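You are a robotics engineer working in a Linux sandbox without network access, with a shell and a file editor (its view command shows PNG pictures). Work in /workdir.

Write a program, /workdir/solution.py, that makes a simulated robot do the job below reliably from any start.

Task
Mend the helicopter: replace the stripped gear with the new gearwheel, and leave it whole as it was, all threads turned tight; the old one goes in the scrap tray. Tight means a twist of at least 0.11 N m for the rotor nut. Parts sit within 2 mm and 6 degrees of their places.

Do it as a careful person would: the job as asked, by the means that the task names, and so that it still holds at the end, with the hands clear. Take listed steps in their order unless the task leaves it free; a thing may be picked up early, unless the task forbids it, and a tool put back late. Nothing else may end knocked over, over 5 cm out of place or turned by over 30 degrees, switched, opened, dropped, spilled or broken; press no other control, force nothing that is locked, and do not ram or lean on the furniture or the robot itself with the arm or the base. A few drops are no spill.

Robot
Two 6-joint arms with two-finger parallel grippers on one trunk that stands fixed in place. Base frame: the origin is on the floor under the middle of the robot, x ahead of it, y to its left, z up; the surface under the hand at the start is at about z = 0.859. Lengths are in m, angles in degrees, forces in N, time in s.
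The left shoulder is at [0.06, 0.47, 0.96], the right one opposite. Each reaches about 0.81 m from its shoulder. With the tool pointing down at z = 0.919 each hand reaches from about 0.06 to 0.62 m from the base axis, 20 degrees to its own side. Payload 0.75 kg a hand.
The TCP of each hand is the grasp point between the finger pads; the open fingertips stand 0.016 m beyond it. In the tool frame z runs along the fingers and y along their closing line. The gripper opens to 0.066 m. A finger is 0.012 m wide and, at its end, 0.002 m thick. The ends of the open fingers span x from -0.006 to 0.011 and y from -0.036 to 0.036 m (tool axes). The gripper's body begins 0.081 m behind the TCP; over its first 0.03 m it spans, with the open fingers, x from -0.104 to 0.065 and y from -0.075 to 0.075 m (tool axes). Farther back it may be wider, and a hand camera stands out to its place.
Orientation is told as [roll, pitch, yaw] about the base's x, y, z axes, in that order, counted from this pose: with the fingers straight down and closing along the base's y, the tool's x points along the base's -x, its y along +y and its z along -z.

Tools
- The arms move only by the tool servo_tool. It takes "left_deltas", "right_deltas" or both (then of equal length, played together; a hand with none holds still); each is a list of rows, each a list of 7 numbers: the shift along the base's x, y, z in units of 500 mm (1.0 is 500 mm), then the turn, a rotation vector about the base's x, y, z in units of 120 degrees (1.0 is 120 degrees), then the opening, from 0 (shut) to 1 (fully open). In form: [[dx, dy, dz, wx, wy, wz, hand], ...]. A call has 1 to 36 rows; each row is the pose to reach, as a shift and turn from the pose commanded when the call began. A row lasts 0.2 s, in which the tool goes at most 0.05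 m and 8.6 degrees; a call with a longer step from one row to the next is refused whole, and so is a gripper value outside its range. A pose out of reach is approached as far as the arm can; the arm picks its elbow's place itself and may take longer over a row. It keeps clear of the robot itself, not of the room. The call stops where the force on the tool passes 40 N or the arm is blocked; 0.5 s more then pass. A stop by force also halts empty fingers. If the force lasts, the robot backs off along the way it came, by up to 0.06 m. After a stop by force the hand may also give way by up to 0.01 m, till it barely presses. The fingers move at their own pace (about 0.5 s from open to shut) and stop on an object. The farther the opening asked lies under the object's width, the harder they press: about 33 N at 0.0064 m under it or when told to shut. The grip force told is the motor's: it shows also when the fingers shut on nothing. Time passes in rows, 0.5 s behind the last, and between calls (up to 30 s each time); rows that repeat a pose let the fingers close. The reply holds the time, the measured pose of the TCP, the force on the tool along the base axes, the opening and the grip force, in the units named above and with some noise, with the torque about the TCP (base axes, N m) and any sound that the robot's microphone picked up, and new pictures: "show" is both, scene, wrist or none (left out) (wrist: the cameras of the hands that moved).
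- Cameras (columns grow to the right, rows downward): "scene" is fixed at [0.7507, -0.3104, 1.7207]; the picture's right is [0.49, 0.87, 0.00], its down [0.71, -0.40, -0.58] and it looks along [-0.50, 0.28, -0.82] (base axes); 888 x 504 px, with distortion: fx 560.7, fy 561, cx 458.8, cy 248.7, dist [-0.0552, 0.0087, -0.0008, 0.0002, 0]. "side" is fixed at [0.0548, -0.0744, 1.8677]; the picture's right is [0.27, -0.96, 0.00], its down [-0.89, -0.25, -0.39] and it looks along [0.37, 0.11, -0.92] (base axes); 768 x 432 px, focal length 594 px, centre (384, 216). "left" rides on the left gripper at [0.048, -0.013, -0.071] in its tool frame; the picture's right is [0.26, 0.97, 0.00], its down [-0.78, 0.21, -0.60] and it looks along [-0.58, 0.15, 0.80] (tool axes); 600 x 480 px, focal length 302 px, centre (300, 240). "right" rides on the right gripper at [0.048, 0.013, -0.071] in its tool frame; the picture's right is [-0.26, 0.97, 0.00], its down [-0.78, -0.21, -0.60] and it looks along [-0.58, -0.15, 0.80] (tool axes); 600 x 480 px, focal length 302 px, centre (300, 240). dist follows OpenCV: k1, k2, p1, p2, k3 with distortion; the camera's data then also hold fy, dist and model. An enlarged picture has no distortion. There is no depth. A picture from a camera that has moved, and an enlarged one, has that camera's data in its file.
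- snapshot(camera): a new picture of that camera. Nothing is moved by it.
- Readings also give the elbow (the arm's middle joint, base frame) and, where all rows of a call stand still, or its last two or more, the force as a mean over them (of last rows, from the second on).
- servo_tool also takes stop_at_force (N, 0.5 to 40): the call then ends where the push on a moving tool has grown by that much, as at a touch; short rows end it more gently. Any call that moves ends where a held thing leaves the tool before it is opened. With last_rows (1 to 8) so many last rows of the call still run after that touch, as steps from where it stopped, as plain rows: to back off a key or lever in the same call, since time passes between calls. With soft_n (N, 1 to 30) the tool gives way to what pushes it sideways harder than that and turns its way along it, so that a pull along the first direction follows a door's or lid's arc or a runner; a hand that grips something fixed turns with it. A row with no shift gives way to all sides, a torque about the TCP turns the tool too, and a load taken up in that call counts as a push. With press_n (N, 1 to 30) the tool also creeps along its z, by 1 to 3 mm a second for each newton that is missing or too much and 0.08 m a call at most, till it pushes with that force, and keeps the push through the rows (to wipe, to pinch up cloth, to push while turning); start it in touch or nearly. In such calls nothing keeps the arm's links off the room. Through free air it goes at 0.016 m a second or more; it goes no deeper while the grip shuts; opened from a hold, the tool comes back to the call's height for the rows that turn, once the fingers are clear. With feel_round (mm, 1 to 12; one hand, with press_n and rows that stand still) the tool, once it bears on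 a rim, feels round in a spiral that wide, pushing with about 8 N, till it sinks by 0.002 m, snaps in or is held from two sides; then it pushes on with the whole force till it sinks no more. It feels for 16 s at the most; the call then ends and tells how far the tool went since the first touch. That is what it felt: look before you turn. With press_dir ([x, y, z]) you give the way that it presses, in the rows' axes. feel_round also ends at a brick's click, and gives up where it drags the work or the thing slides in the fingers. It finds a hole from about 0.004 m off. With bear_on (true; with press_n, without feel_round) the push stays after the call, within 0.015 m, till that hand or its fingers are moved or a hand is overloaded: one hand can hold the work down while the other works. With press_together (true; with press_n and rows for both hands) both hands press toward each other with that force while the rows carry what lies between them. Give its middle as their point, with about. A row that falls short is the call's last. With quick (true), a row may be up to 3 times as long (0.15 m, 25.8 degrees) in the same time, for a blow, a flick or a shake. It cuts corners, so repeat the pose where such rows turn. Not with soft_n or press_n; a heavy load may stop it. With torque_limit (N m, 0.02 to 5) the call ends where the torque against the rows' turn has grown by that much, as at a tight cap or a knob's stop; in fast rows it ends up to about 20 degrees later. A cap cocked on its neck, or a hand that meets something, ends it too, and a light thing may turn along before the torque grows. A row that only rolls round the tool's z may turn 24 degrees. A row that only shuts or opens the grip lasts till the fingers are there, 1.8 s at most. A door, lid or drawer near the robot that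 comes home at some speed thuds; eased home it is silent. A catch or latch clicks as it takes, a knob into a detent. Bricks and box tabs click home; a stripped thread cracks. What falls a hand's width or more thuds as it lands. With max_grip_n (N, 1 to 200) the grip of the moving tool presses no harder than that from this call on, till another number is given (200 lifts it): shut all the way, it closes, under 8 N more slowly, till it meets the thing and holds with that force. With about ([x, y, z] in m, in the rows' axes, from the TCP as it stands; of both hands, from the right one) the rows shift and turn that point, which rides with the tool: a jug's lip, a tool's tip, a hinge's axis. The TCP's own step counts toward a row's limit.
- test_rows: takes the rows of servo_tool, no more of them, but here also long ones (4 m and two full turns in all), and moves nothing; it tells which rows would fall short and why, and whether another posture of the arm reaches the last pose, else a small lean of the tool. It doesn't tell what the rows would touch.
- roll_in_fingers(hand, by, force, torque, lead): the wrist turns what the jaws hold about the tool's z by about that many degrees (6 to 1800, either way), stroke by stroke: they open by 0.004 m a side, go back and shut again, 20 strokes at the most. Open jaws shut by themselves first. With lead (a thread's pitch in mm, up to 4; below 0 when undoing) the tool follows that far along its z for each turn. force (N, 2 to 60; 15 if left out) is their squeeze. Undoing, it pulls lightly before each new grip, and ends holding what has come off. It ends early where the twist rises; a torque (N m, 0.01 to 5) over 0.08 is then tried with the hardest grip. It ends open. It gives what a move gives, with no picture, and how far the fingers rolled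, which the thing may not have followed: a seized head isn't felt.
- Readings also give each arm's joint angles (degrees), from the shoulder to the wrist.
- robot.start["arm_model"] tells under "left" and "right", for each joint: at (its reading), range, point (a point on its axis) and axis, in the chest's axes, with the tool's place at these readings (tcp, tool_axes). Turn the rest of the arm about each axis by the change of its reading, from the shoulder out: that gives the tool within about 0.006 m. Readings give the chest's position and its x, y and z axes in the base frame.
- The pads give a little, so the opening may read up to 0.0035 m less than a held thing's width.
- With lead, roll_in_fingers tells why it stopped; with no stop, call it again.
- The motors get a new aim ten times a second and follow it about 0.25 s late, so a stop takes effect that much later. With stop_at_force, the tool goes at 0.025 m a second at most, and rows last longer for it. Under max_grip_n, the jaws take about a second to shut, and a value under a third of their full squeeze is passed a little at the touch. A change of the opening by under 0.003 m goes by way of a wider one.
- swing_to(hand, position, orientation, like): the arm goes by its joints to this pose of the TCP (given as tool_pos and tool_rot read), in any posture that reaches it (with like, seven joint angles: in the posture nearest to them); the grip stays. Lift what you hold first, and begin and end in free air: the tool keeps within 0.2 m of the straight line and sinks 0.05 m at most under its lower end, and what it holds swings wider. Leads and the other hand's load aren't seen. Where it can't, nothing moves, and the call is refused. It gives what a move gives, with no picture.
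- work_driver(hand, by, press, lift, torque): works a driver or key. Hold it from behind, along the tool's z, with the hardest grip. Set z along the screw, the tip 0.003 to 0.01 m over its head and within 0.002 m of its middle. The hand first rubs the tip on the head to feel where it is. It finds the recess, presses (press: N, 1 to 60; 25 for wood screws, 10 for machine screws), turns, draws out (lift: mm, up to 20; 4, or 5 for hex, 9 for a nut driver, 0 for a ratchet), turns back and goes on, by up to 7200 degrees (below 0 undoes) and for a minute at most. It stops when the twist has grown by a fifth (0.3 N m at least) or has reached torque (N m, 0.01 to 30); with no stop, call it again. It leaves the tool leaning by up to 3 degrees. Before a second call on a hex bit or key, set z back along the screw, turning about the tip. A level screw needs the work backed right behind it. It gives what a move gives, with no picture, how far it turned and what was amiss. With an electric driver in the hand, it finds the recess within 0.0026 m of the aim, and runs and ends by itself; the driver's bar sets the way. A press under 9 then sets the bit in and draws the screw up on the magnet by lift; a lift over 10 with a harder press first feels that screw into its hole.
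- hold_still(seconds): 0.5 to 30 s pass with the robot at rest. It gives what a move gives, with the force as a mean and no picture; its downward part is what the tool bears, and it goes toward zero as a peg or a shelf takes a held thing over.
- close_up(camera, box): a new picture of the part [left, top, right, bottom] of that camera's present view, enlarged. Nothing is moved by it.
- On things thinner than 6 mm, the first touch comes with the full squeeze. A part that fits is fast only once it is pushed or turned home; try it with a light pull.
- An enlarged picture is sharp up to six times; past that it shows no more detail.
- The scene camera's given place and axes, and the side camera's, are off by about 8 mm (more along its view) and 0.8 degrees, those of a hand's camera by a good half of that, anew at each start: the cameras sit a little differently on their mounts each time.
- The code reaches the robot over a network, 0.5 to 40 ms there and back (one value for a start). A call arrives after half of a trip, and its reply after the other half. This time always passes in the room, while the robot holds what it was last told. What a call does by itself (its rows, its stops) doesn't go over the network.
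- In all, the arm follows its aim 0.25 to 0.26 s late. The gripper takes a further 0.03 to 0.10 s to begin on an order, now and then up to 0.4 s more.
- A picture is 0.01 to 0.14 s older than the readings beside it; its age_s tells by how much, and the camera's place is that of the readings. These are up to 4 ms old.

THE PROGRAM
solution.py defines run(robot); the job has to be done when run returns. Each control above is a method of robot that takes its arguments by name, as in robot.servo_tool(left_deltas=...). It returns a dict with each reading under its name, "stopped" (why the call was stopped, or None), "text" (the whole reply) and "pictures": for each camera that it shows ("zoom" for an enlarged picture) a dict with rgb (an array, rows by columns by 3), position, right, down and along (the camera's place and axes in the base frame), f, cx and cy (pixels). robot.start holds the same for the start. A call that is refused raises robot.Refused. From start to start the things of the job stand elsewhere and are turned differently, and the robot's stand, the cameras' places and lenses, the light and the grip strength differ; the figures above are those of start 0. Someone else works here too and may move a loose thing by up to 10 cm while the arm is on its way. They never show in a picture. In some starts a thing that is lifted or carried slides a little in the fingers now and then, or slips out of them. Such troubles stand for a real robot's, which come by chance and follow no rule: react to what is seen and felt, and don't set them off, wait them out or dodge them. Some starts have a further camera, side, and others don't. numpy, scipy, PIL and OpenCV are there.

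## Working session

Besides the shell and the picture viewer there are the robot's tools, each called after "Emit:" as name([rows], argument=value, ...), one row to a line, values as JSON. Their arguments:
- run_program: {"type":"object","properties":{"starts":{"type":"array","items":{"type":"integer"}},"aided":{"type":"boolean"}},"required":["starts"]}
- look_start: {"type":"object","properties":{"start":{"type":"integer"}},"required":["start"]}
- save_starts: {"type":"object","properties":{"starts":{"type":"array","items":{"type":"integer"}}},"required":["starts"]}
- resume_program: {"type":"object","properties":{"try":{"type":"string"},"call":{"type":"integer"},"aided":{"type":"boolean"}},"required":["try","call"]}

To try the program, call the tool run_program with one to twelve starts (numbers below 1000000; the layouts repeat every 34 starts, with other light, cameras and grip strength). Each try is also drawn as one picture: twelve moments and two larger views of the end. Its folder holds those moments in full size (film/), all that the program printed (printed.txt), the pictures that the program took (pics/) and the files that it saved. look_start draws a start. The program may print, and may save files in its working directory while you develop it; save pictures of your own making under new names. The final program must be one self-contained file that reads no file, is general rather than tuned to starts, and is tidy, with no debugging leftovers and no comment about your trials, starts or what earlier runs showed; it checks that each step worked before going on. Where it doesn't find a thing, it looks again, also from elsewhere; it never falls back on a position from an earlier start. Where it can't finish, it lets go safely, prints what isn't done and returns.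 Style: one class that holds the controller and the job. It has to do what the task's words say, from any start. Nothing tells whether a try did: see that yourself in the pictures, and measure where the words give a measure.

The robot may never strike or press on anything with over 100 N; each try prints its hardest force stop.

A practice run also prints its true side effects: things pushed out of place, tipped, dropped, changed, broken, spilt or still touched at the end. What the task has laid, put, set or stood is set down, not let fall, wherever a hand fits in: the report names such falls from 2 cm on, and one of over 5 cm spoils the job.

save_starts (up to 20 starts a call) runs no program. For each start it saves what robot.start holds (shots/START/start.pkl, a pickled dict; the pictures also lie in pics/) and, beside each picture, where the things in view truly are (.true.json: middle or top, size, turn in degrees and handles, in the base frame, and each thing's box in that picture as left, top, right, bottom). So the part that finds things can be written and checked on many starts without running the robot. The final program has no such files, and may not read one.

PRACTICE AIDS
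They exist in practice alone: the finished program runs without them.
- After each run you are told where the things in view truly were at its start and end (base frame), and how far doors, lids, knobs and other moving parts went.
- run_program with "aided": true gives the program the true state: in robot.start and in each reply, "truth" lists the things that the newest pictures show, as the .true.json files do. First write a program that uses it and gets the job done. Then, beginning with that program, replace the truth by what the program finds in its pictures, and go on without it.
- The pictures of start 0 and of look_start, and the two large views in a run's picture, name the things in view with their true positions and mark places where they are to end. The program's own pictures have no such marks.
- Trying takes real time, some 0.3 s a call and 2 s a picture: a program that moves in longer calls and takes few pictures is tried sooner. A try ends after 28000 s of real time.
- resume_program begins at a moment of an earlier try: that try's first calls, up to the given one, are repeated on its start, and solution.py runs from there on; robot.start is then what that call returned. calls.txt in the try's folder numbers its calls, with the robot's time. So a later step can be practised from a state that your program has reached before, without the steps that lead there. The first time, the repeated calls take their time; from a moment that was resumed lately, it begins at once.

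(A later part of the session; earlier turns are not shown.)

```bash
cd /workdir; cat src/f_finding.py src/g_moving.py
```

```text
    # ------------------------------------------------------------ finding

    def overhead(self, view, low, size, grain, height):
        """The view's tones on a level grid above the bench, and where it covers the grid."""
        xs, ys = np.meshgrid(*(low[k] + grain * np.arange(size[k]) for k in (0, 1)))
        seen = carry(inv(self.pose(view.camera)), np.dstack([xs, ys, 0 * xs + self.bench + height]))
        pixels = np.clip(project(view, seen), -10, 2000)
        return sample(view.tones, pixels), sample(view.open, pixels, cv2.BORDER_CONSTANT) > 0

    def blank_others(self, view, name):
        """Close a view to the search for a thing wherever it shows other known things."""
        view.open[:] = 1
        for other in set(self.nodes) & set(self.things) - set(self.group(name)):
            into = inv(self.pose(view.camera)) @ self.pose(other)
            for corners in (carry(into, body.corners) for body in self.things[other].shape.solids):
                if corners[:, 2].min() > 5 and not self.lost(other):
                    cv2.fillConvexPoly(view.open, cv2.convexHull(project(view, corners).astype(np.int32)), 0)
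        view.open = cv2.erode(view.open, np.ones((9, 9)))

    def template(self, name):
        """Edges of a thing and its parts as seen from above, and the points that show colours."""
        marks, poses = [], {n: inv(self.pose(name)) @ self.pose(n) for n in self.group(name)}
        for part, pose in poses.items():
            shape = self.things[part].shape
            points = carry(pose, outline(shape, ZENITH))
            normals = np.cross(shape.along @ pose[:3, :3].T, [0, 0, 1])
            good = norm(normals, axis=1) > 0.7
            for other, place in poses.items():
                good &= ~hidden(self.things[other].shape, carry(inv(place), points), ZENITH, 0.35)
            marks += [(point, normal, None) for point, normal in zip(points[good], normals[good])]
        marks = [marks[k] for k in self.random.permutation(len(marks))[:140]]
        for part, pose in poses.items():
            marks += [(point, np.zeros(3), self.things[part].colour) for point in carry(pose, self.things[part].paint)]
        return marks

    def front_edge(self):
        return MAP_LOW[0] + MAP_GRAIN * self.bare.any(0).argmax()

    def scan(self, view, name, middle, reach, count=3):
        """Score, pose and model for likely places of a thing within reach (x, y) of the middle."""
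        self.blank_others(view, name)
        found, believed = [], self.things[name]
        for about in NUTS[:2] if name == "nut" else [believed]:
            self.things[name] = about
            for depth in DEPTHS if name in PARTS and self.bare.any() else [0]:
                found += [(score, pose, about)
                          for score, pose in self.scan_level(view, name, middle, reach, -depth, count)
                          if not depth or pose[0, 3] < self.front_edge() + 30]
        self.things[name] = believed
        return sorted(found, key=lambda hit: -hit[0])[:count + 1]

    def scan_level(self, view, name, middle, reach, height, count):
        marks = self.template(name)
        radius = max(norm(point[:2]) for point, _, _ in marks)
        grain = 3.0 if radius > 100 else 1.5
        pad, size = int(radius / grain) + 2, (2 * np.broadcast_to(reach, 2) / grain).astype(int)
        low = np.asarray(middle[:2]) - reach
        half = self.things[name].period / 2
        headings = heading(self.pose(name)) + np.arange(-half, half, np.degrees(2.5 * grain / radius))
        scores = np.zeros((len(headings), size[1], size[0]), np.float32)
        paints = sum(colour is not None for _, _, colour in marks)
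        for level in {round(point[2] / 5) for point, _, _ in marks}:
            points, normals, colours = zip(*(mark for mark in marks if round(mark[0][2] / 5) == level))
            tones, covered = self.overhead(
                view, low - pad * grain, size + 2 * pad, grain, height + np.mean(points, 0)[2])
            edges = edge_maps(tones, 1) * covered / (len(marks) - paints)
            tints = {colour: tint(tones, colour) * covered * (0.3 / paints) for colour in colours if colour}
            for score, degrees in zip(scores, headings):
                pose = upright(degrees=degrees)
                spots = np.round(carry(pose, points)[:, :2] / grain).astype(int) + pad
                for (u, v), layer, colour in zip(spots, direction(carry(pose, normals)), colours):
                    score += (tints[colour] if colour else edges[layer])[v:v + size[1], u:u + size[0]]
        best, found = scores.max(0), []
        for _ in range(count):
            v, u = np.unravel_index(best.argmax(), best.shape)
            place = (*(low + grain * np.array([u, v])), self.bench + height)
            found.append((best[v, u], upright(place, headings[scores[:, v, u].argmax()])))
            cv2.circle(best, (int(u), int(v)), int(25 / grain), -1, -1)
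        return found

    def trials(self, view, name, reach):
        """Fit a thing to a view in ever bolder ways; yields how well it shows after each."""
        names, memory, parent = self.group(name), self.remember(), self.nodes[name].parent
        slack = {None: spread((1, 1, 0.03), (0.01, 0.01, 1)),
                 "helicopter": spread((0, 0, 0.5), (0, 0, 1.5))}.get(parent, spread(0.35, 0.7))
        self.loosen(name, slack)
        self.fit([view], names)
        yield self.match(view, names)
        self.recall(memory)
        self.loosen(name, 6 * slack)
        yield self.lock(view, names)
        self.recall(memory)
        if parent == "helicopter" or "rotor head" in names:
            spinning = name if parent else "rotor head"
            self.sight_heading(view, spinning)
            self.loosen(spinning, spread(0, (0, 0, 10)))
            self.lock(view, [spinning])
            self.loosen(name, slack)
            self.fit([view], names)
            yield self.match(view, names)
            self.recall(memory)
        hits = self.scan(view, name, self.pose(name)[:, 3], reach) if reach else []
        level = [(pose, about, 0) for _, pose, about in hits if self.vacant(name, pose)]
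        askew = [(pose, about, 8) for pose, about, _ in [(self.pose(name), self.things[name], 0)] + level[:2]]
        for pose, self.things[name], lean in level + askew * (name in PARTS and not parent):
            self.suppose(name, pose)
            self.loosen(name, spread((0, 0, lean), (lean, lean, 0)))
            yield self.lock(view, names) - 0.005 * lean
            self.recall(memory)

    def vacant(self, name, pose):
        """Whether no other known thing stands where this one seems to be."""
        return all(norm(self.pose(other)[:2, 3] - pose[:2, 3]) > 25 for other in THINGS
                   if other in self.nodes and self.nodes[other].parent is None
                   and other != name and "scrap tray" not in (name, other))

    def confirm(self, view, name, reach=0, least=0.33):
        """Refine a thing's pose from a view; where it doesn't show, nothing changes."""
        kept = memory = self.remember()
        bar = min(least, 0.27)  # right where the thing is expected, less proof will do
        for score in self.trials(view, name, reach):
            if score > bar and self.coloured(view, name):
                bar, kept = score + 0.04, self.remember()
                if score > 0.47:
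                    break
            bar = max(bar, least)
        self.recall(kept)
        if kept is memory:
            return False
        loose = self.nodes[name].parent != "helicopter"
        if name == "swashplate":
            if loose:
                self.sight_face(view)
            self.sight_heading(view, name)
        if name == "nut" and loose and not self.things[name].square:
            self.sight_boss(view)
        return True

    def viewpoint(self, side, name, swerve):
        """A tool pose, swerve degrees round the shoulder, from which the camera faces a thing."""
        arm, target = self.arms[side], self.pose(name)[:3, 3]
        radius = min(norm((target - arm.shoulder)[:2]) - (30 if name in PARTS else 45), 480)
        x, y, _ = arm.shoulder + polar(radius, azimuth(arm, target) + swerve)
        return pointing_down((x, y, self.bench + 215), np.degrees(np.arctan2(target[1] - y, target[0] - x)))

    def survey(self, side, pose):
        """A view from a pose, with the fingers wide apart if they are empty."""
        self.travel(side, pose)
        if self.arms[side].opening < 1 and not self.load(side):
            self.set_jaws(side, 66)
        return self.photograph(side)

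    def sweep(self, side):
        """Views of the whole bench that a hand can reach."""
        arm = self.arms[side]
        for aside in (-440, -410, -280, -140, 0, 140, 280, 410, 440):
            place = (min(330, arm.shoulder[0] + np.sqrt(480 ** 2 - aside ** 2)), arm.shoulder[1] + aside)
            if -350 < place[1] < 800:
                degrees = aside / (20 if abs(aside) < 440 else 7)
                yield self.survey(side, pointing_down((*place, self.bench + 235), degrees))

    def overview(self, views, name):
        """Likely places of a thing in views from the scene camera, the best first."""
        hits = [hit for view in views for hit in self.scan(view, name, (380, 200), np.array([280, 720]))]
        return [pose for _, pose, _ in sorted(hits, key=lambda hit: -hit[0])]

    def leads(self, name):
        """Places where a lost thing may be: from the scene camera, then from sweeps of the bench."""
        if self.load(self.working):  # the search leads out over the bench's edge
            self.put_aside(self.working)
        self.rest(self.working)
        yield from self.overview([self.photograph("scene")], name)
        for side in SIDES if name in PARTS else [self.working]:
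            if name in PARTS:
                self.employ(side)
            hits = [hit for view in self.sweep(side)
                    for hit in self.scan(view, name, self.pose(side)[:2, 3] + (120, 0), 180, 1)]
            yield from (pose for score, pose, _ in sorted(hits, key=lambda hit: -hit[0])[:4] if score > 0.5)

    def shows(self, name, swerve, reach=0):
        return self.confirm(self.survey(self.working, self.viewpoint(self.working, name, swerve)), name, reach)

    def visit(self, name):
        """Whether a thing shows from two sides near where it is believed to be."""
        distances = {side: norm((self.pose(name)[:3, 3] - arm.shoulder)[:2]) for side, arm in self.arms.items()}
        if min(distances.values()) < 200 or (name == "scrap tray" and distances[self.working] > 720):
            return False
        if name in PARTS:
            self.employ(min(SIDES, key=lambda side: distances[side] - 150 * (side == self.working)))
        return any(self.shows(name, first, reach=140)
                   and any(self.shows(name, second) for second in SWERVES if second != first) for first in SWERVES)

    def find(self, name):
        """Look for a thing on the bench where it is believed to be, then everywhere."""
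        self.open_empty_hands()
        if self.visit(name):
            return
        for pose in self.leads(name):
            if self.vacant(name, pose):
                self.suppose(name, pose)
                if self.visit(name):
                    return
        raise RuntimeError(f"the {name} is nowhere to be seen")

    def look(self, side, name=None, closely=False):
        """Refine the poses of a thing and of what the hand holds; a thing that has gone is sought."""
        view, load = self.photograph(side), self.load(side)
        base = name and (self.nodes[name].parent or name)
        if load:
            self.confirm(view, load, least=0.2)
        if base and not self.confirm(view, base):
            before = self.pose(base)
            self.find(base)
            if base == "helicopter" and not self.mishaps and norm(gap(self.pose(base), before)[:2]) > 25:
                self.home = self.pose(base)  # someone has put it elsewhere
            raise InterruptedError(f"the {base} was not where it had been")
        if base != name and not self.confirm(view, name, least=0.2):
            self.suppose(name, self.pose(name))
            self.find(name)
            raise InterruptedError(f"the {name} was not on the mast")
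        if closely:
            self.look_closely(view, load or name, (self.group(base) if base else []) + self.group(side)[1:])

    def look_closely(self, view, middle, names):
        self.fit([self.enlarge(view, carry(self.pose(middle), (0, 0, 8)), 2.2)], names)

    def chart(self, view):
        """Note where a view shows bare bench: plain patches that run on from round the helicopter."""
        tones, covered = self.overhead(view, MAP_LOW, MAP_SIZE, MAP_GRAIN, 0)
        slope = norm(np.dstack([cv2.Sobel(tones, -1, 1, 0), cv2.Sobel(tones, -1, 0, 1)]), axis=2) / 8
        plain = covered & (slope < 0.045) & (tones[..., 0] > -0.9) & (tint(tones, "plain") > 0.2)
        plain = cv2.morphologyEx(plain.astype(np.uint8), cv2.MORPH_OPEN, np.ones((3, 3)))
        patches, known = cv2.connectedComponents(plain, connectivity=4)[1], self.bare.astype(np.uint8)
        mark(known, carry(self.home, list(product((-60, 60), (-300, 220), [0]))), 1)
        self.bare |= np.isin(patches - 1, np.flatnonzero(np.bincount(patches[known > 0])[1:] > 150))

    # ------------------------------------------------------------ moving

    def take_readings(self, reply):
        self.reply = reply
        for side, arm in self.arms.items():
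            axes = Rotation.from_euler("xyz", reply[f"{side}_tool_rot"], degrees=True).as_matrix()
            pose = frame(np.array(reply[f"{side}_tool_pos"]) * 1e3, axes @ DOWN)
            arm.joints = backward(arm, pose, np.radians(reply[f"{side}_joint angles"])[JOINTS])
            arm.width = reply[f"{side}_width"] * 1e3

    def refresh_hands(self):
        for side, arm in self.arms.items():
            self.place(side, f"{side} arm", np.eye(4), spread(0.3, 0.12))
            for s in (1, -1):
                self.place(f"{side} finger {s}", side, frame((0, s * arm.width / 2, 0)), spread((0, 0.3, 0), 0))

    def command(self, tool, **arguments):
        self.take_readings(getattr(self.robot, tool)(**arguments))
        self.refresh_hands()
        return self.reply

    def play(self, side, aims, degrees_a_row=8, **options):
        """Send the arm through commanded poses."""
        arm, limit = self.arms[side], np.array([45.0, np.radians(degrees_a_row)])
        rows, last = [], arm.aim
        for aim in aims:
            step = gap(aim, last)
            count = int(np.ceil(max(1, *(norm(step.reshape(2, 3), axis=1) / limit))))
            rows += [moved(last, step * (k + 1) / count) for k in range(count)]
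            last = aim
        while rows:
            deltas = []
            while rows and len(deltas) < 36:
                delta = gap(rows[0], arm.aim) / np.repeat([500, np.radians(120)], 3)
                if norm(delta.reshape(2, 3), axis=1).max() > 0.95:
                    break
                deltas.append([*delta.tolist(), arm.opening])
                last = rows.pop(0)
            stopped = self.command("servo_tool", **{f"{side}_deltas": deltas}, **options)["stopped"]
            arm.aim = last
            if not stopped and norm(gap(last, aim_for(arm, arm.joints))[:3]) > 30:
                stopped = "it fell short"
            if stopped:
                self.command("hold_still", seconds=1.0)
                arm.way[:], arm.astray = 0, True
                arm.aim = aim_for(arm, arm.joints)
            name = self.load(side)
            if name and arm.width < self.things[name].across - 5:
                self.release(name)
                raise InterruptedError(f"the {name} slipped out of the fingers")
            if stopped:
                raise InterruptedError(f"the {side} arm stopped: {stopped}")

    def round_mast(self, name):
        x, y, z = self.on_mast(name)[:3, 3]
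        return np.hypot(x, y) < 4 and z < MAST_TOP + 10

    def release(self, name):
        """Believe a part that has left the hand to have sunk straight down."""
        if self.round_mast(name):
            self.thread(name, THREAD_TOP if name == "nut" else self.things[name].seat, heading(self.on_mast(name)))
        else:
            self.suppose(name, self.pose(name))

    def glide(self, side, *goals, pace=25.0, free=True):
        """Move the tool straight through poses, at pace mm a row, leading each joint by its friction."""
        arm, aims = self.arms[side], []
        joints = arm.joints + arm.offset
        start = forward(arm, joints)[0]
        self.loosen(f"{side} arm", np.full(6, np.radians(0.006) * np.sqrt(norm(gap(goals[-1], start)[:3]))))
        for goal in goals:
            step = gap(goal, start)
            count = int(np.ceil(max(1, norm(step[:3]) / pace, norm(step[3:]) * 200 / pace)))
            for k in range(count):
                pose = moved(start, step * (k + 1) / count)
                if headroom(arm, pose) < -30:
                    raise RuntimeError(f"the {side} arm does not reach so far")
                ahead = backward(arm, raised(pose, min(0, headroom(arm, pose))), joints)
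                moving = np.abs(ahead - joints) > np.radians(0.06) / count
                arm.way = np.where(moving, np.sign(ahead - joints), arm.way)
                joints = ahead
                aims.append(aim_for(arm, joints - arm.offset))
            start = goal
        self.play(side, aims + aims[-1:] * 3)
        if free:
            miss = np.clip(arm.joints + arm.offset - joints, -0.01, 0.01)
            arm.trim = np.clip(arm.trim + 0.35 * miss, -0.012, 0.012)

    def cruising(self, side, pose):
        """The pose raised so that fingers and load clear everything, as far as the arm reaches."""
        arm, load, points = self.arms[side], self.load(side), FINGERTIP[None]
        if load:
            points = np.vstack([points, carry(self.nodes[load].pose, self.things[load].bulk)])
        for _ in range(3):
            pose = moved(pose, overbend(arm, pose))
            rise = max(0.0, self.bench + CRUISE - carry(pose, points)[:, 2].min())
            pose = raised(pose, min(rise, headroom(arm, pose)))
        return pose

    def route(self, side, start, goal):
        """The corners of the way between two places; a small load goes round behind the helicopter."""
        if self.load(side) in (None, "rotor head"):
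            return np.array([start, goal])
        mast = self.pose("helicopter")
        ends = carry(inv(mast), [start, goal])[:, :2]
        order = np.argsort(norm(ends, axis=1))
        (near, far), back = ends[order], np.sign(mast[0, 0])
        ys = () if norm(near) > 30 else (15,) if far[0] * back > 65 else (15, 150) if far[1] > 150 else ()
        corners = [carry(mast, (65 * back, y, CRUISE + 15)) for y in ys]
        corners = [corner for corner in corners if headroom(self.arms[side], pointing_down(corner)) > -10]
        return np.array([start, *corners[::order[1] - order[0]], goal])

    def travel(self, side, goal):
        """Rise, and go over everything to above a pose; the wrist never rolls through its limit."""
        arm = self.arms[side]
        if arm.astray:
            self.glide(side, self.cruising(side, self.pose(side)), pace=8, free=False)
            self.swing(side, forward(arm, arm.joints)[0], np.degrees(np.insert(arm.joints, 2, 0)))
        start = self.pose(side)
        spin = (wrist_roll(arm, goal) + azimuth(arm, goal[:3, 3])
                - wrist_roll(arm, start) - azimuth(arm, start[:3, 3]))
        lean = turn([0, 0, np.radians(-spin)]) @ gap(goal, upright(degrees=spin) @ start)[3:]
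        corners = self.route(side, start[:3, 3], goal[:3, 3])
        covered = np.r_[0, np.cumsum(norm(np.diff(corners[:, :2], axis=0), axis=1) + 0.01)]
        count = int(np.ceil(max(covered[-1] / 24, abs(spin) / 7, np.degrees(norm(lean)) / 5)))

        def under_way(share):
            x, y = (np.interp(share * covered[-1], covered, corners[:, k]) for k in (0, 1))
            z = start[2, 3] + share * (goal[2, 3] - start[2, 3])
            return upright((x, y, z), spin * share) @ frame(axes=turn(lean * share) @ start[:3, :3])

        self.glide(side, *(self.cruising(side, under_way(share)) for share in (0, 0, *np.linspace(0, 1, count + 1))))

    def swing(self, side, aim, posture):
        """Command a pose outright, so that the steps that follow count from a known one."""
        arm = self.arms[side]
        angles = Rotation.from_matrix(aim[:3, :3] @ DOWN).as_euler("xyz", degrees=True)
        arm.astray = False
        self.command("swing_to", hand=side, position=(aim[:3, 3] / 1e3).tolist(), orientation=angles.tolist(),
                     like=[float(angle) for angle in posture])
        arm.aim, arm.trim = aim, np.zeros(6)

    def rest(self, side):
        """Go high and to the side, out of the way of the other arm and the scene camera."""
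        arm, outward = self.arms[side], 25 if side == "left" else -25
        goal = pointing_down((*(arm.shoulder + polar(260, outward))[:2], BENCH + 280), outward)
        if arm.aim is None:
            self.swing(side, goal, (-25, -15, 0, 90, 0, 105, 0))
        else:
            self.travel(side, goal)

    def roll(self, side, degrees, **options):
        """Turn the wrist alone, counterclockwise as seen from above."""
        arm = self.arms[side]
        count = 1 + int(abs(degrees) / 20.5)
        aims = [arm.aim @ upright(degrees=-degrees * (k + 1) / count) for k in range(count)]
        arm.way[5] = np.sign(degrees * forward(arm, arm.joints)[1][5, 5])
        self.play(side, aims + aims[-1:] * 2, degrees_a_row=23, **options)

    def bear(self, side, newtons):
        """Lean down on what the hand holds or touches; with 0, neither push nor pull."""
        arm = self.arms[side]
        pose, screws = forward(arm, arm.joints + arm.offset)
        levers = -(adjoint(frame(-pose[:3, 3])) @ screws)[2] / 1e3
        arm.way = np.where(np.abs(levers) > 0.08, np.sign(levers * newtons), 0)
        step = gap(aim_for(arm, arm.joints + newtons * levers / STIFFNESS), arm.aim)
        self.play(side, [moved(arm.aim, step * share) for share in (0.4, 0.7, 1.0)])

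    def set_jaws(self, side, width, **options):
        arm = self.arms[side]
        arm.opening = float(np.clip(width / 66, 0, 1))
        self.play(side, [arm.aim] * 4, **options)

    def open_empty_hands(self):
        for side, arm in self.arms.items():
            if arm.opening * 66 < max(arm.width - 2, 1) and not self.load(side):
                self.set_jaws(side, arm.width + GAPE)

    def settle(self, side, goal, within=1.0, level=1.8):
        """Bring the fingertips to rest at the goal, coming slowly from above."""
        for lenience in (1, 1, 1, 1.2, 1.5, 2, 2.5, 3):
            miss = carry(self.pose(side), FINGERTIP) - carry(goal, FINGERTIP)
            aside, above = norm(miss[:2]), miss[2]
            if aside < within * lenience and abs(above) < level + lenience - 1:
                return
            if abs(above) < level:
                self.glide(side, raised(goal, above), pace=0.5)
                continue
            if above < 4:
                self.glide(side, raised(goal, 6), pace=4)
            self.glide(side, goal, pace=1.0)
        raise InterruptedError(f"the {side} hand does not get to its place")
```

```bash
cd /workdir; cat src/h_handling.py
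```

```text
    # ------------------------------------------------------------ handling parts

    def surroundings(self, *ignored):
        """Points on all known things but the ignored ones, and under them, for the hand comes from above."""
        names = [name for name in THINGS if name in self.nodes and name not in ignored]
        points = np.vstack([np.zeros(3)] + [carry(self.pose(name), self.things[name].bulk) for name in names])
        layers = [points] + [points[points[:, 2] > self.bench + drop] - (0, 0, drop) for drop in (30, 60, 90)]
        if self.pose(ignored[0])[2, 3] < self.bench - 8:
            board = MAP_LOW + np.argwhere(self.bare[::2, ::2])[:, ::-1] * 2 * MAP_GRAIN
            layers.append(np.insert(board, 2, self.bench, axis=1))
        return np.vstack(layers)

    def overhang(self, name):
        """The shift that brings a loose part out from under other things, so that it can be lifted."""
        points = carry(self.pose(name), self.things[name].bulk)
        under = np.any([hidden(self.things[other].shape, carry(inv(self.pose(other)), points), ZENITH, -1)
                        for other in ("helicopter", "rotor head") if other != name], axis=0)
        if self.nodes[name].parent or not under.any():
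            return np.zeros(3)
        way = unit((self.pose(name)[:3, 3] - points[under].mean(0)) * (1, 1, 0))
        return way * ((points[under] @ way).max() - (points @ way).min() + 6)

    def merit(self, side, pose, width, obstacles):
        """How well a tool pose suits: room for jaws opened to a width, reach to spare and an easy wrist."""
        arm = self.arms[side]
        spare, roll = headroom(arm, pose), abs(wrist_roll(arm, pose))
        if spare < 20 or roll > 155 or overbend(arm, raised(pose, 35)).any():
            return -1e3
        room = room_for_hand(carry(inv(pose), obstacles), width)
        if room < -3:
            return -1e3
        short = max(0.0, self.bench + CRUISE + 12 - pose[2, 3] - spare)
        return room + 3 * min(room - 8, 0) - 0.12 * short - 0.03 * roll

    def grip_pose(self, name, degrees, lean):
        """The tool's pose on a part; degrees count from the heading of a square part."""
        about, pose = self.things[name], self.pose(name)
        height = about.grip + 6 * np.sin(np.radians(abs(lean)))
        degrees += heading(pose) if about.square else 0
        tip = FINGERTIP * (name != "nut" or lean != 0, 1, 1)  # the nut is held on the wrist's own axis
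        return pointing_down(pose[:3, 3] + (0, 0, height), degrees, lean) @ frame(-tip)

    def choose_grip(self, side, name, stretching=False):
        """The best heading and lean for the hand, if any; a stretching hand leans to reach farther."""
        about, mounted = self.things[name], self.nodes[name].parent == "helicopter"
        obstacles = self.surroundings(*(self.group("helicopter") if mounted else [name]))
        whim = 0 if mounted else 4 * max(self.mishaps - 2, 0)  # a grip that keeps failing gives way to others
        turns = range(-90, 270, 60 if about.period == 120 else 180) if about.square else range(0, 360, 10)
        stretching |= (side, name) == ("left", "old gear")  # it has to go to the middle of the bench
        leans = about.leans if not stretching else (18,) if mounted else (18, 30)

        def worth(grip):
            odd = about.square and grip[0] != -90
            merit = self.merit(side, self.grip_pose(name, *grip), about.across + GAPE, obstacles)
            return merit - 0.2 * grip[1] - 8 * odd + whim * self.random.normal()

        grip = max(((degrees, lean) for degrees in turns for lean in leans), key=worth)
        return grip if worth(grip) > -500 else None

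    def approach(self, side, name, goal, shut=False):
        """Bring the fingers to a part; goal gives the tool's pose from the latest estimate."""
        def look_again(mm):
            planned = goal()
            self.look(side, name)
            if (norm(gap(goal(), planned).reshape(2, 3), axis=1) > (mm, np.radians(15))).any():
                raise InterruptedError(f"the {name} does not lie as it did")

        self.set_jaws(side, 0 if shut else self.things[name].across + GAPE)
        back = goal()[:3, 2] * (-180, -180, 0) * (goal()[2, 0] < 0)  # keeps the part in view of a lowered camera
        self.travel(side, frame(back) @ goal())
        look_again(25)
        self.glide(side, self.cruising(side, goal()), raised(goal(), 16), pace=8)
        look_again(9)
        self.glide(side, goal(), pace=1.5)
        self.settle(side, goal())

    def close_on(self, side, name, newtons, width=0):
        self.bear(side, 0)
        self.set_jaws(side, width, max_grip_n=newtons)
        if abs(self.arms[side].width + 1 - self.things[name].across) > 4:
            raise InterruptedError(f"the fingers missed the {name}")
        if self.nodes[name].parent and self.fingertip_height(self.pose(side)) < self.things[name].seat:
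            raise InterruptedError(f"the fingers reach below the {name}")

    def take_hold(self, side, name):
        """From now on a part goes with the hand, in the middle between the pads."""
        hold = inv(self.pose(side)) @ self.pose(name)
        hold[1, 3] = 0
        self.place(name, side, hold, spread((1, 0.3, 1), 1.5))

    def reach_for(self, side, name, stretching=False):
        grip = self.choose_grip(side, name, stretching)
        if not grip:
            raise RuntimeError(f"the {name} is out of reach")
        self.approach(side, name, lambda: self.grip_pose(name, *grip))

    def pick(self, side, name, stretching=False):
        """Grip a part and draw it off the mast, or lift it from the bench."""
        self.reach_for(side, name, stretching)
        mounted = self.nodes[name].parent == "helicopter"
        if mounted:  # should the part slip, fully shut jaws would seize the mast and lift the helicopter
            self.close_on(side, name, GRIP, self.things[name].across - SQUEEZE)
        else:
            self.close_on(side, name, LIGHT_GRIP)
        start = frame(self.overhang(name)) @ self.pose(side)
        self.take_hold(side, name)
        rise = (MAST_TOP + 8 if mounted else 30) - self.on_mast(name)[2, 3]
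        self.glide(side, raised(start, 8), pace=2, free=False)
        self.glide(side, raised(start, min(rise, headroom(self.arms[side], start))), pace=5, free=False)
        self.set_jaws(side, 0, max_grip_n=LIGHT_GRIP)
        self.look(side, "helicopter" if mounted else None, closely=True)

    def ways_out(self, name):
        """Ways to drag a part into the open: their worth, the hand, its pose on the part's top and the shift."""
        pose, room, obstacles = self.pose(name), self.room_map(name), self.surroundings(name)
        tops = carry(pose, self.things[name].top)
        for shift in ring(0, 55, 24).points:
            top = tops[(tops @ shift).argmax()]
            u, v = np.clip((pose[:2, 3] + shift[:2] - MAP_LOW) / MAP_GRAIN, 0, MAP_SIZE - 1).astype(int)
            for side, degrees, lean in product(SIDES, range(0, 360, 30), (10, 25)):
                touch = pointing_down(top, degrees, lean) @ frame(-FINGER_HEEL)
                merit = min(self.merit(side, hand, 0, obstacles) for hand in (touch, frame(shift) @ touch))
                yield merit + min(room[v, u], 45), side, touch, shift

    def drag_clear(self, name):
        """Drag a part that no hand can get at into the open, with the shut fingertips pressed on its top."""
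        worth, side, touch, shift = max(self.ways_out(name), key=lambda way: way[0])
        start = self.pose(name)
        if worth < -500:
            return self.suppose(name, start)
        self.employ(side)
        self.approach(side, name, lambda: frame(self.pose(name)[:3, 3] - start[:3, 3]) @ raised(touch, 5), shut=True)
        pressed = raised(self.pose(side), -10)
        self.suppose(name, frame(shift) @ start)
        self.glide(side, pressed, frame(shift) @ pressed, pace=2, free=False)
        self.glide(side, raised(self.pose(side), 20), pace=4)

    def holding(self, name, pose):
        """The tool's pose that puts a held part at a pose."""
        return pose @ inv(self.nodes[name].pose)

    def room_map(self, name):
        """How far each cell of the bench is from its edge and from other things."""
        bare = self.bare.astype(np.uint8)
        for other in THINGS:
            if other in self.nodes and other != name:
                for body in self.things[other].shape.solids:
                    mark(bare, carry(self.pose(other), body.corners), 0)
        return cv2.distanceTransform(np.pad(bare, 1), cv2.DIST_L2, 5)[1:-1, 1:-1] * MAP_GRAIN

    def reaches(self, side, place):
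        arm = self.arms[side]
        return headroom(arm, pointing_down(place, azimuth(arm, place), 20)) > 70

    def choose_spot(self, side, name, shared=False, tipping=False):
        """A free place for a held part: one that both hands reach, or else one well back from the edge.

        For tipping, the hand needs room to lean far to both sides.
        """
        about, mast = self.things[name], self.pose("helicopter")
        room, obstacles = self.room_map(name), self.surroundings(name)
        if name == "nut":  # it is picked up again with the rotor head back on the mast
            head = self.things["rotor head"]
            obstacles = np.vstack([obstacles, carry(raised(mast, head.seat), head.bulk)])
        cells = np.argwhere(room[::3, ::3] > 10)[:, ::-1] * 3
        places = MAP_LOW + cells * MAP_GRAIN
        radii = {hand: norm(places - arm.shoulder[:2], axis=1) for hand, arm in self.arms.items()}
        if shared:
            cost = 0.25 * np.maximum(*radii.values())
        else:
            cost = (0.08 * norm(places - mast[:2, 3], axis=1) + 0.5 * np.maximum(radii[side] - 490, 0)
                    + 0.6 * np.maximum(self.front_edge() + 130 - places[:, 0], 0))
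        if side == "right":  # past the tray the bench ends
            cost += 1e3 * (places[:, 1] < self.pose("scrap tray")[1, 3])

        def room_under(points, degrees):
            covered = np.round(carry(upright(degrees=degrees), points)[:, :2] / MAP_GRAIN)
            u, v = np.clip(cells[:, None] + np.unique(covered.astype(int), axis=0), 0, MAP_SIZE - 1).T
            return room[v, u]

        options = []
        for degrees in heading(mast) + np.arange(0, 360, 90 if about.square else 30):
            margin = room_under(about.bulk, degrees).min(0)
            worth = np.minimum(margin, 14 if shared else 36) - cost - 1e3 * (margin < 5)
            if tipping:
                worth -= 3e3 * (room_under(list(product((-40, 0, 40), range(-150, 151, 15), [0])), degrees) < 5).mean(0)
            for k in np.argsort(-worth)[:150:2]:
                spot = upright((*places[k], self.bench), degrees)
                hand, grip = self.holding(name, spot), raised(spot, about.grip + FINGERTIP[2])[:3, 3]
                later = [pointing_down(grip, heading(hand))] * (not shared)
                if tipping:
                    later = [raised(pointing_down(grip, degrees - 90, lean), rise)
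                             for lean in TIPPING for rise in (0, about.bulk[:, 1].max())]
                if not shared or self.reaches(OTHER[side], spot[:3, 3]):
                    merit = min(self.merit(side, pose, about.across + GAPE, obstacles) for pose in [hand, *later])
                    options.append((worth[k] + merit, spot))
        worth, spot = max(options, key=lambda option: option[0], default=(-1e3, None))
        if worth < -500:
            raise RuntimeError(f"there is no free place for the {name}")
        return spot

    def set_down(self, side, name, spot, rim=0):
        self.travel(side, self.holding(name, spot))
        self.lower(side, name, spot, rim)

    def lower(self, side, name, spot, rim=0):
        """Lower a held part past any rim until it or the fingertips touch down, let go, and see that it stays."""
        self.glide(side, self.holding(name, raised(spot, rim + 14)))
        self.look(side)
        floor = spot[2, 3]
        stilts = max(0, floor - carry(self.holding(name, spot), FINGERTIP)[2])
        self.glide(side, self.holding(name, raised(spot, stilts - 3)), pace=1.5, free=False)
        if self.pose(name)[2, 3] > floor + stilts + 4 + self.mishaps:
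            cell = (spot[:2, 3] - MAP_LOW) / MAP_GRAIN
            self.bare[np.hypot(*(np.indices(self.bare.shape)[::-1].T - cell).T) < 6] = False
            raise InterruptedError(f"something is in the way of the {name}")
        self.bear(side, 0)
        self.stand(name, self.pose(name), 1.5, 3, floor - self.bench)
        self.let_go(side, name)
        self.look(side, name)

    def right_nut(self):
        """Tip a held nut that had fallen over back onto its foot, a quarter turn with each grip."""
        spot = self.choose_spot("left", "nut", tipping=True)
        self.set_down("left", "nut", spot)
        for about in NUTS[self.things["nut"].quarters:0:-1]:
            degrees, after = heading(spot) * (not about.square) - 90, NUTS[about.quarters - 1]
            self.approach("left", "nut", lambda: self.grip_pose("nut", degrees, TIPPING[0]))
            self.close_on("left", "nut", LIGHT_GRIP)
            foot = upright(self.pose("nut")[:3, 3], heading(self.pose("left")) + 90)
            self.things["nut"], self.nodes["nut"].pose = after, foot @ tipped(90, after.middle, about.middle)
            self.take_hold("left", "nut")
            self.glide("left", raised(self.pose("left"), 30), pace=4, free=False)
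            self.lower("left", "nut", spot @ tipped(90 + TIPPING[0] - TIPPING[1], after.middle, after.middle))

    def turn_over(self, name):
        """Set a held part that is upside down back on its foot, beginning with a tip of the hand.

        The bridge then swings on between the pads, round its lower end; the swashplate is gripped anew on its rim.
        """
        first, last = TIPPING
        self.set_down("left", name, self.choose_spot("left", name, tipping=True))
        self.approach("left", name, lambda: self.grip_pose(name, -90, first))
        foot = upright(self.pose(name)[:3, 3], heading(self.pose("left")) + 90)

        def hand(onward, height, lean=last):
            return foot @ pointing_down((0, onward, max(height, 5.5)), -90, lean) @ frame(-FINGERTIP)

        def tip_over(onward, height, *way):
            self.close_on("left", name, LIGHT_GRIP)
            self.glide("left", hand(0, height, first), hand(onward, height), pace=4, free=False)
            self.glide("left", *(hand(*point) for point in way), pace=1.5, free=False)
            self.bear("left", 0)

        self.suppose(name, foot)
        if name == "bridge":
            tip_over(-73, 70, *(polar(60, angle)[:2] - (63, 6) for angle in range(100, 0, -10)))
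        else:
            tip_over(-13, 30, (-13, 10.5), (0, 10.5))  # drawn along the bench, it comes to stand square
            self.set_jaws("left", self.things[name].across + 4)
            self.glide("left", *(hand(3, 16, lean) for lean in np.linspace(last, first, 5)), pace=3, free=False)
            self.settle("left", hand(3, 13.3, first))
            tip_over(3, 30, (3, 0))
        self.things[name] = THINGS[name]
        self.let_go("left", name)

    def let_go(self, side, name):
        self.set_jaws(side, self.things[name].across + GAPE)
        self.glide(side, raised(self.pose(side), min(35, headroom(self.arms[side], self.pose(side)))), pace=6)

    def easiest_turn(self, side, name, pose, obstacles):
        """Of the headings at which a held part looks the same, the one that suits the hand."""
        about = self.things[name]
        return max(range(0, 360, about.period), key=lambda degrees: (
            self.merit(side, self.holding(name, pose @ upright(degrees=degrees)), about.across + GAPE, obstacles)
            - 20 * (about.square and degrees != 0)))

    def over_mast(self, name, height, degrees, aside=(0, 0)):
        """The tool's pose that puts a held part at a height on the mast."""
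        return self.holding(name, self.pose("helicopter") @ upright((*aside, height), degrees))

    def line_up(self, name, degrees, aside):
        self.look("left", "helicopter", closely=True)
        self.settle("left", self.over_mast(name, MAST_TOP + 5, degrees, aside), within=0.8, level=3)
        self.set_jaws("left", 0, max_grip_n=GRIP)

    def sinks_to(self, name, height, degrees, aside=(0, 0)):
        """Press a held part lightly down the mast; returns whether it got to the height."""
        self.glide("left", self.over_mast(name, height - 4, degrees, aside), pace=1.2, free=False)
        return self.on_mast(name)[2, 3] < height + 1.5

    def slide_on(self, name, degrees):
        """Put the part that the left hand holds over the mast and carry it down to its seat."""
        seat = self.things[name].seat
        self.travel("left", self.over_mast(name, MAST_TOP + 6, degrees))
        for aside in ASIDES:
            self.line_up(name, degrees, aside)
            if self.sinks_to(name, MAST_TOP - 5, degrees, aside):
                break
            self.glide("left", self.over_mast(name, MAST_TOP + 9, degrees), pace=4, free=False)
        else:
            raise InterruptedError(f"the {name} did not find the mast")
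        for aside in ASIDES * 2:
            if self.sinks_to(name, THREAD_FOOT - 5, degrees, aside):
                break
            self.glide("left", self.over_mast(name, THREAD_FOOT + 5, degrees), pace=2, free=False)
        else:
            raise InterruptedError(f"the {name} catches on the thread")
        self.glide("left", self.over_mast(name, seat + 16, degrees), pace=3, free=False)
        self.look("left", "helicopter")
        for spin in (0, 1.2, -1.2, 2.5, -2.5, 4, -4):
            self.glide("left", self.over_mast(name, seat + 13, degrees + spin), pace=2, free=False)
            if self.sinks_to(name, seat + 0.5, degrees + spin):
                return
        raise InterruptedError(f"the {name} did not go down to its seat")

    # ------------------------------------------------------------ turning the nut

    def nut_pose(self, roll):
        """The tool's pose on the nut, the wrist's axis along the mast and the fingers clear of the head."""
        pose = self.grip_pose("nut", azimuth(self.arms["left"], self.pose("nut")[:3, 3]) + roll, 0)
        return raised(pose, max(0, THREAD_TOP - self.fingertip_height(pose)))

    def fingertip_height(self, pose):
        return carry(inv(self.pose("helicopter")) @ pose, FINGERTIP)[2]

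    def grip_nut(self, roll):
        self.approach("left", "nut", lambda: self.nut_pose(roll))
        self.close_on("left", "nut", FIRM_GRIP)

    def regrip_nut(self, roll):
        self.set_jaws("left", self.things["nut"].across + 11)
        if self.fingertip_height(self.pose("left")) < THREAD_TOP - 2:
            self.glide("left", raised(self.pose("left"), 5), pace=2)
        self.roll("left", roll - wrist_roll(self.arms["left"], self.pose("left")))
        self.loosen("rotor head", spread(0, (0, 0, 2)))
        self.look("left", "nut")
        self.settle("left", self.nut_pose(roll))
        self.close_on("left", "nut", FIRM_GRIP)

    def turn_nut(self, degrees, **options):
        """Roll the gripped nut along its thread, and note the wrist's twist where it tightens."""
        turns = degrees / 360
        height = self.on_mast("nut")[2, 3] + turns * (THREAD_TOP - THREAD_FOOT) / THREAD_TURNS
        self.thread("nut", np.clip(height, THREAD_FOOT, THREAD_TOP))
        self.nut_turns += turns
        self.roll("left", degrees, **options)
        if degrees < 0:
            self.twists.append(self.reply["left_wrist_torque"][2])

    def stroke(self, degrees):
        """One long turn, leaning on the nut and nudging the helicopter back to where it stood."""
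        drift = gap(self.pose("helicopter"), self.home)[:2]
        if norm(drift) > 6:
            self.glide("left", frame((*unit(drift) * -2.0, 0)) @ self.pose("left"), pace=1, free=False)
        self.bear("left", 4)
        self.turn_nut(degrees, torque_limit=JAM if self.nut_turns > 0.5 else 5)
        self.bear("left", 0)

    def height_of_held_nut(self):
        view = self.photograph("left")
        if not self.confirm(view, "helicopter"):
            return np.nan
        self.look_closely(view, "nut", self.group("helicopter"))
        return self.on_mast("nut")[2, 3]

    def comes_off(self):
        """Pull lightly on the gripped nut; if it leaves the mast, the hand keeps it."""
        start, height = self.pose("left"), self.on_mast("nut")[2, 3]
        self.take_hold("left", "nut")
        before = self.height_of_held_nut()
        self.glide("left", raised(start, 8), pace=2, free=False)
        self.loosen("helicopter", spread((1, 1, 2), 0))
        rise = self.height_of_held_nut() - before
        self.stand("helicopter", self.pose("helicopter"), 1, 1)
        if rise > 3:
            self.nut_turns = THREAD_TURNS
            return True
        self.thread("nut", height)
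        self.glide("left", start, pace=2, free=False)
        if np.isnan(rise):
            raise InterruptedError("the helicopter does not show under the nut")
        return False

    def heading_now(self):
        """The heading of the helicopter, which may have turned with the nut."""
        self.loosen("helicopter", spread(0, (0, 0, 4)))
        self.look("left", "helicopter")
        return heading(self.pose("helicopter"))

    def ease_off(self):
        """Turn the nut over the thread's end in short steps, and back a little wherever it catches."""
        self.bear("left", 4)
        for _ in range(10):
            before = heading(self.pose("helicopter"))
            self.turn_nut(13)
            if wrap(self.heading_now() - before) > 2.5:
                self.bear("left", 0)
                self.turn_nut(-26)
        self.bear("left", 0)

    def creep(self, newtons):
        """Turn the nut on in short steps, leaning on it; once it resists, returns the twist beyond friction."""
        arm, start, reached = self.arms["left"], heading(self.pose("helicopter")), None
        self.bear("left", newtons)
        while (reached is None and wrist_roll(arm, self.pose("left")) > -STROKE / 2
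               and self.fingertip_height(self.pose("left")) > THREAD_FOOT + 1):
            self.turn_nut(-6)
            felt = np.mean(self.twists[-2:]) - np.median(self.twists)
            watchful = felt > TIGHT / 2 or len(self.twists) % 4 == 0
            if felt > 1.7 * TIGHT or (watchful and wrap(start - self.heading_now()) > 2.5):
                reached = felt
        self.bear("left", 0)
        return reached
```

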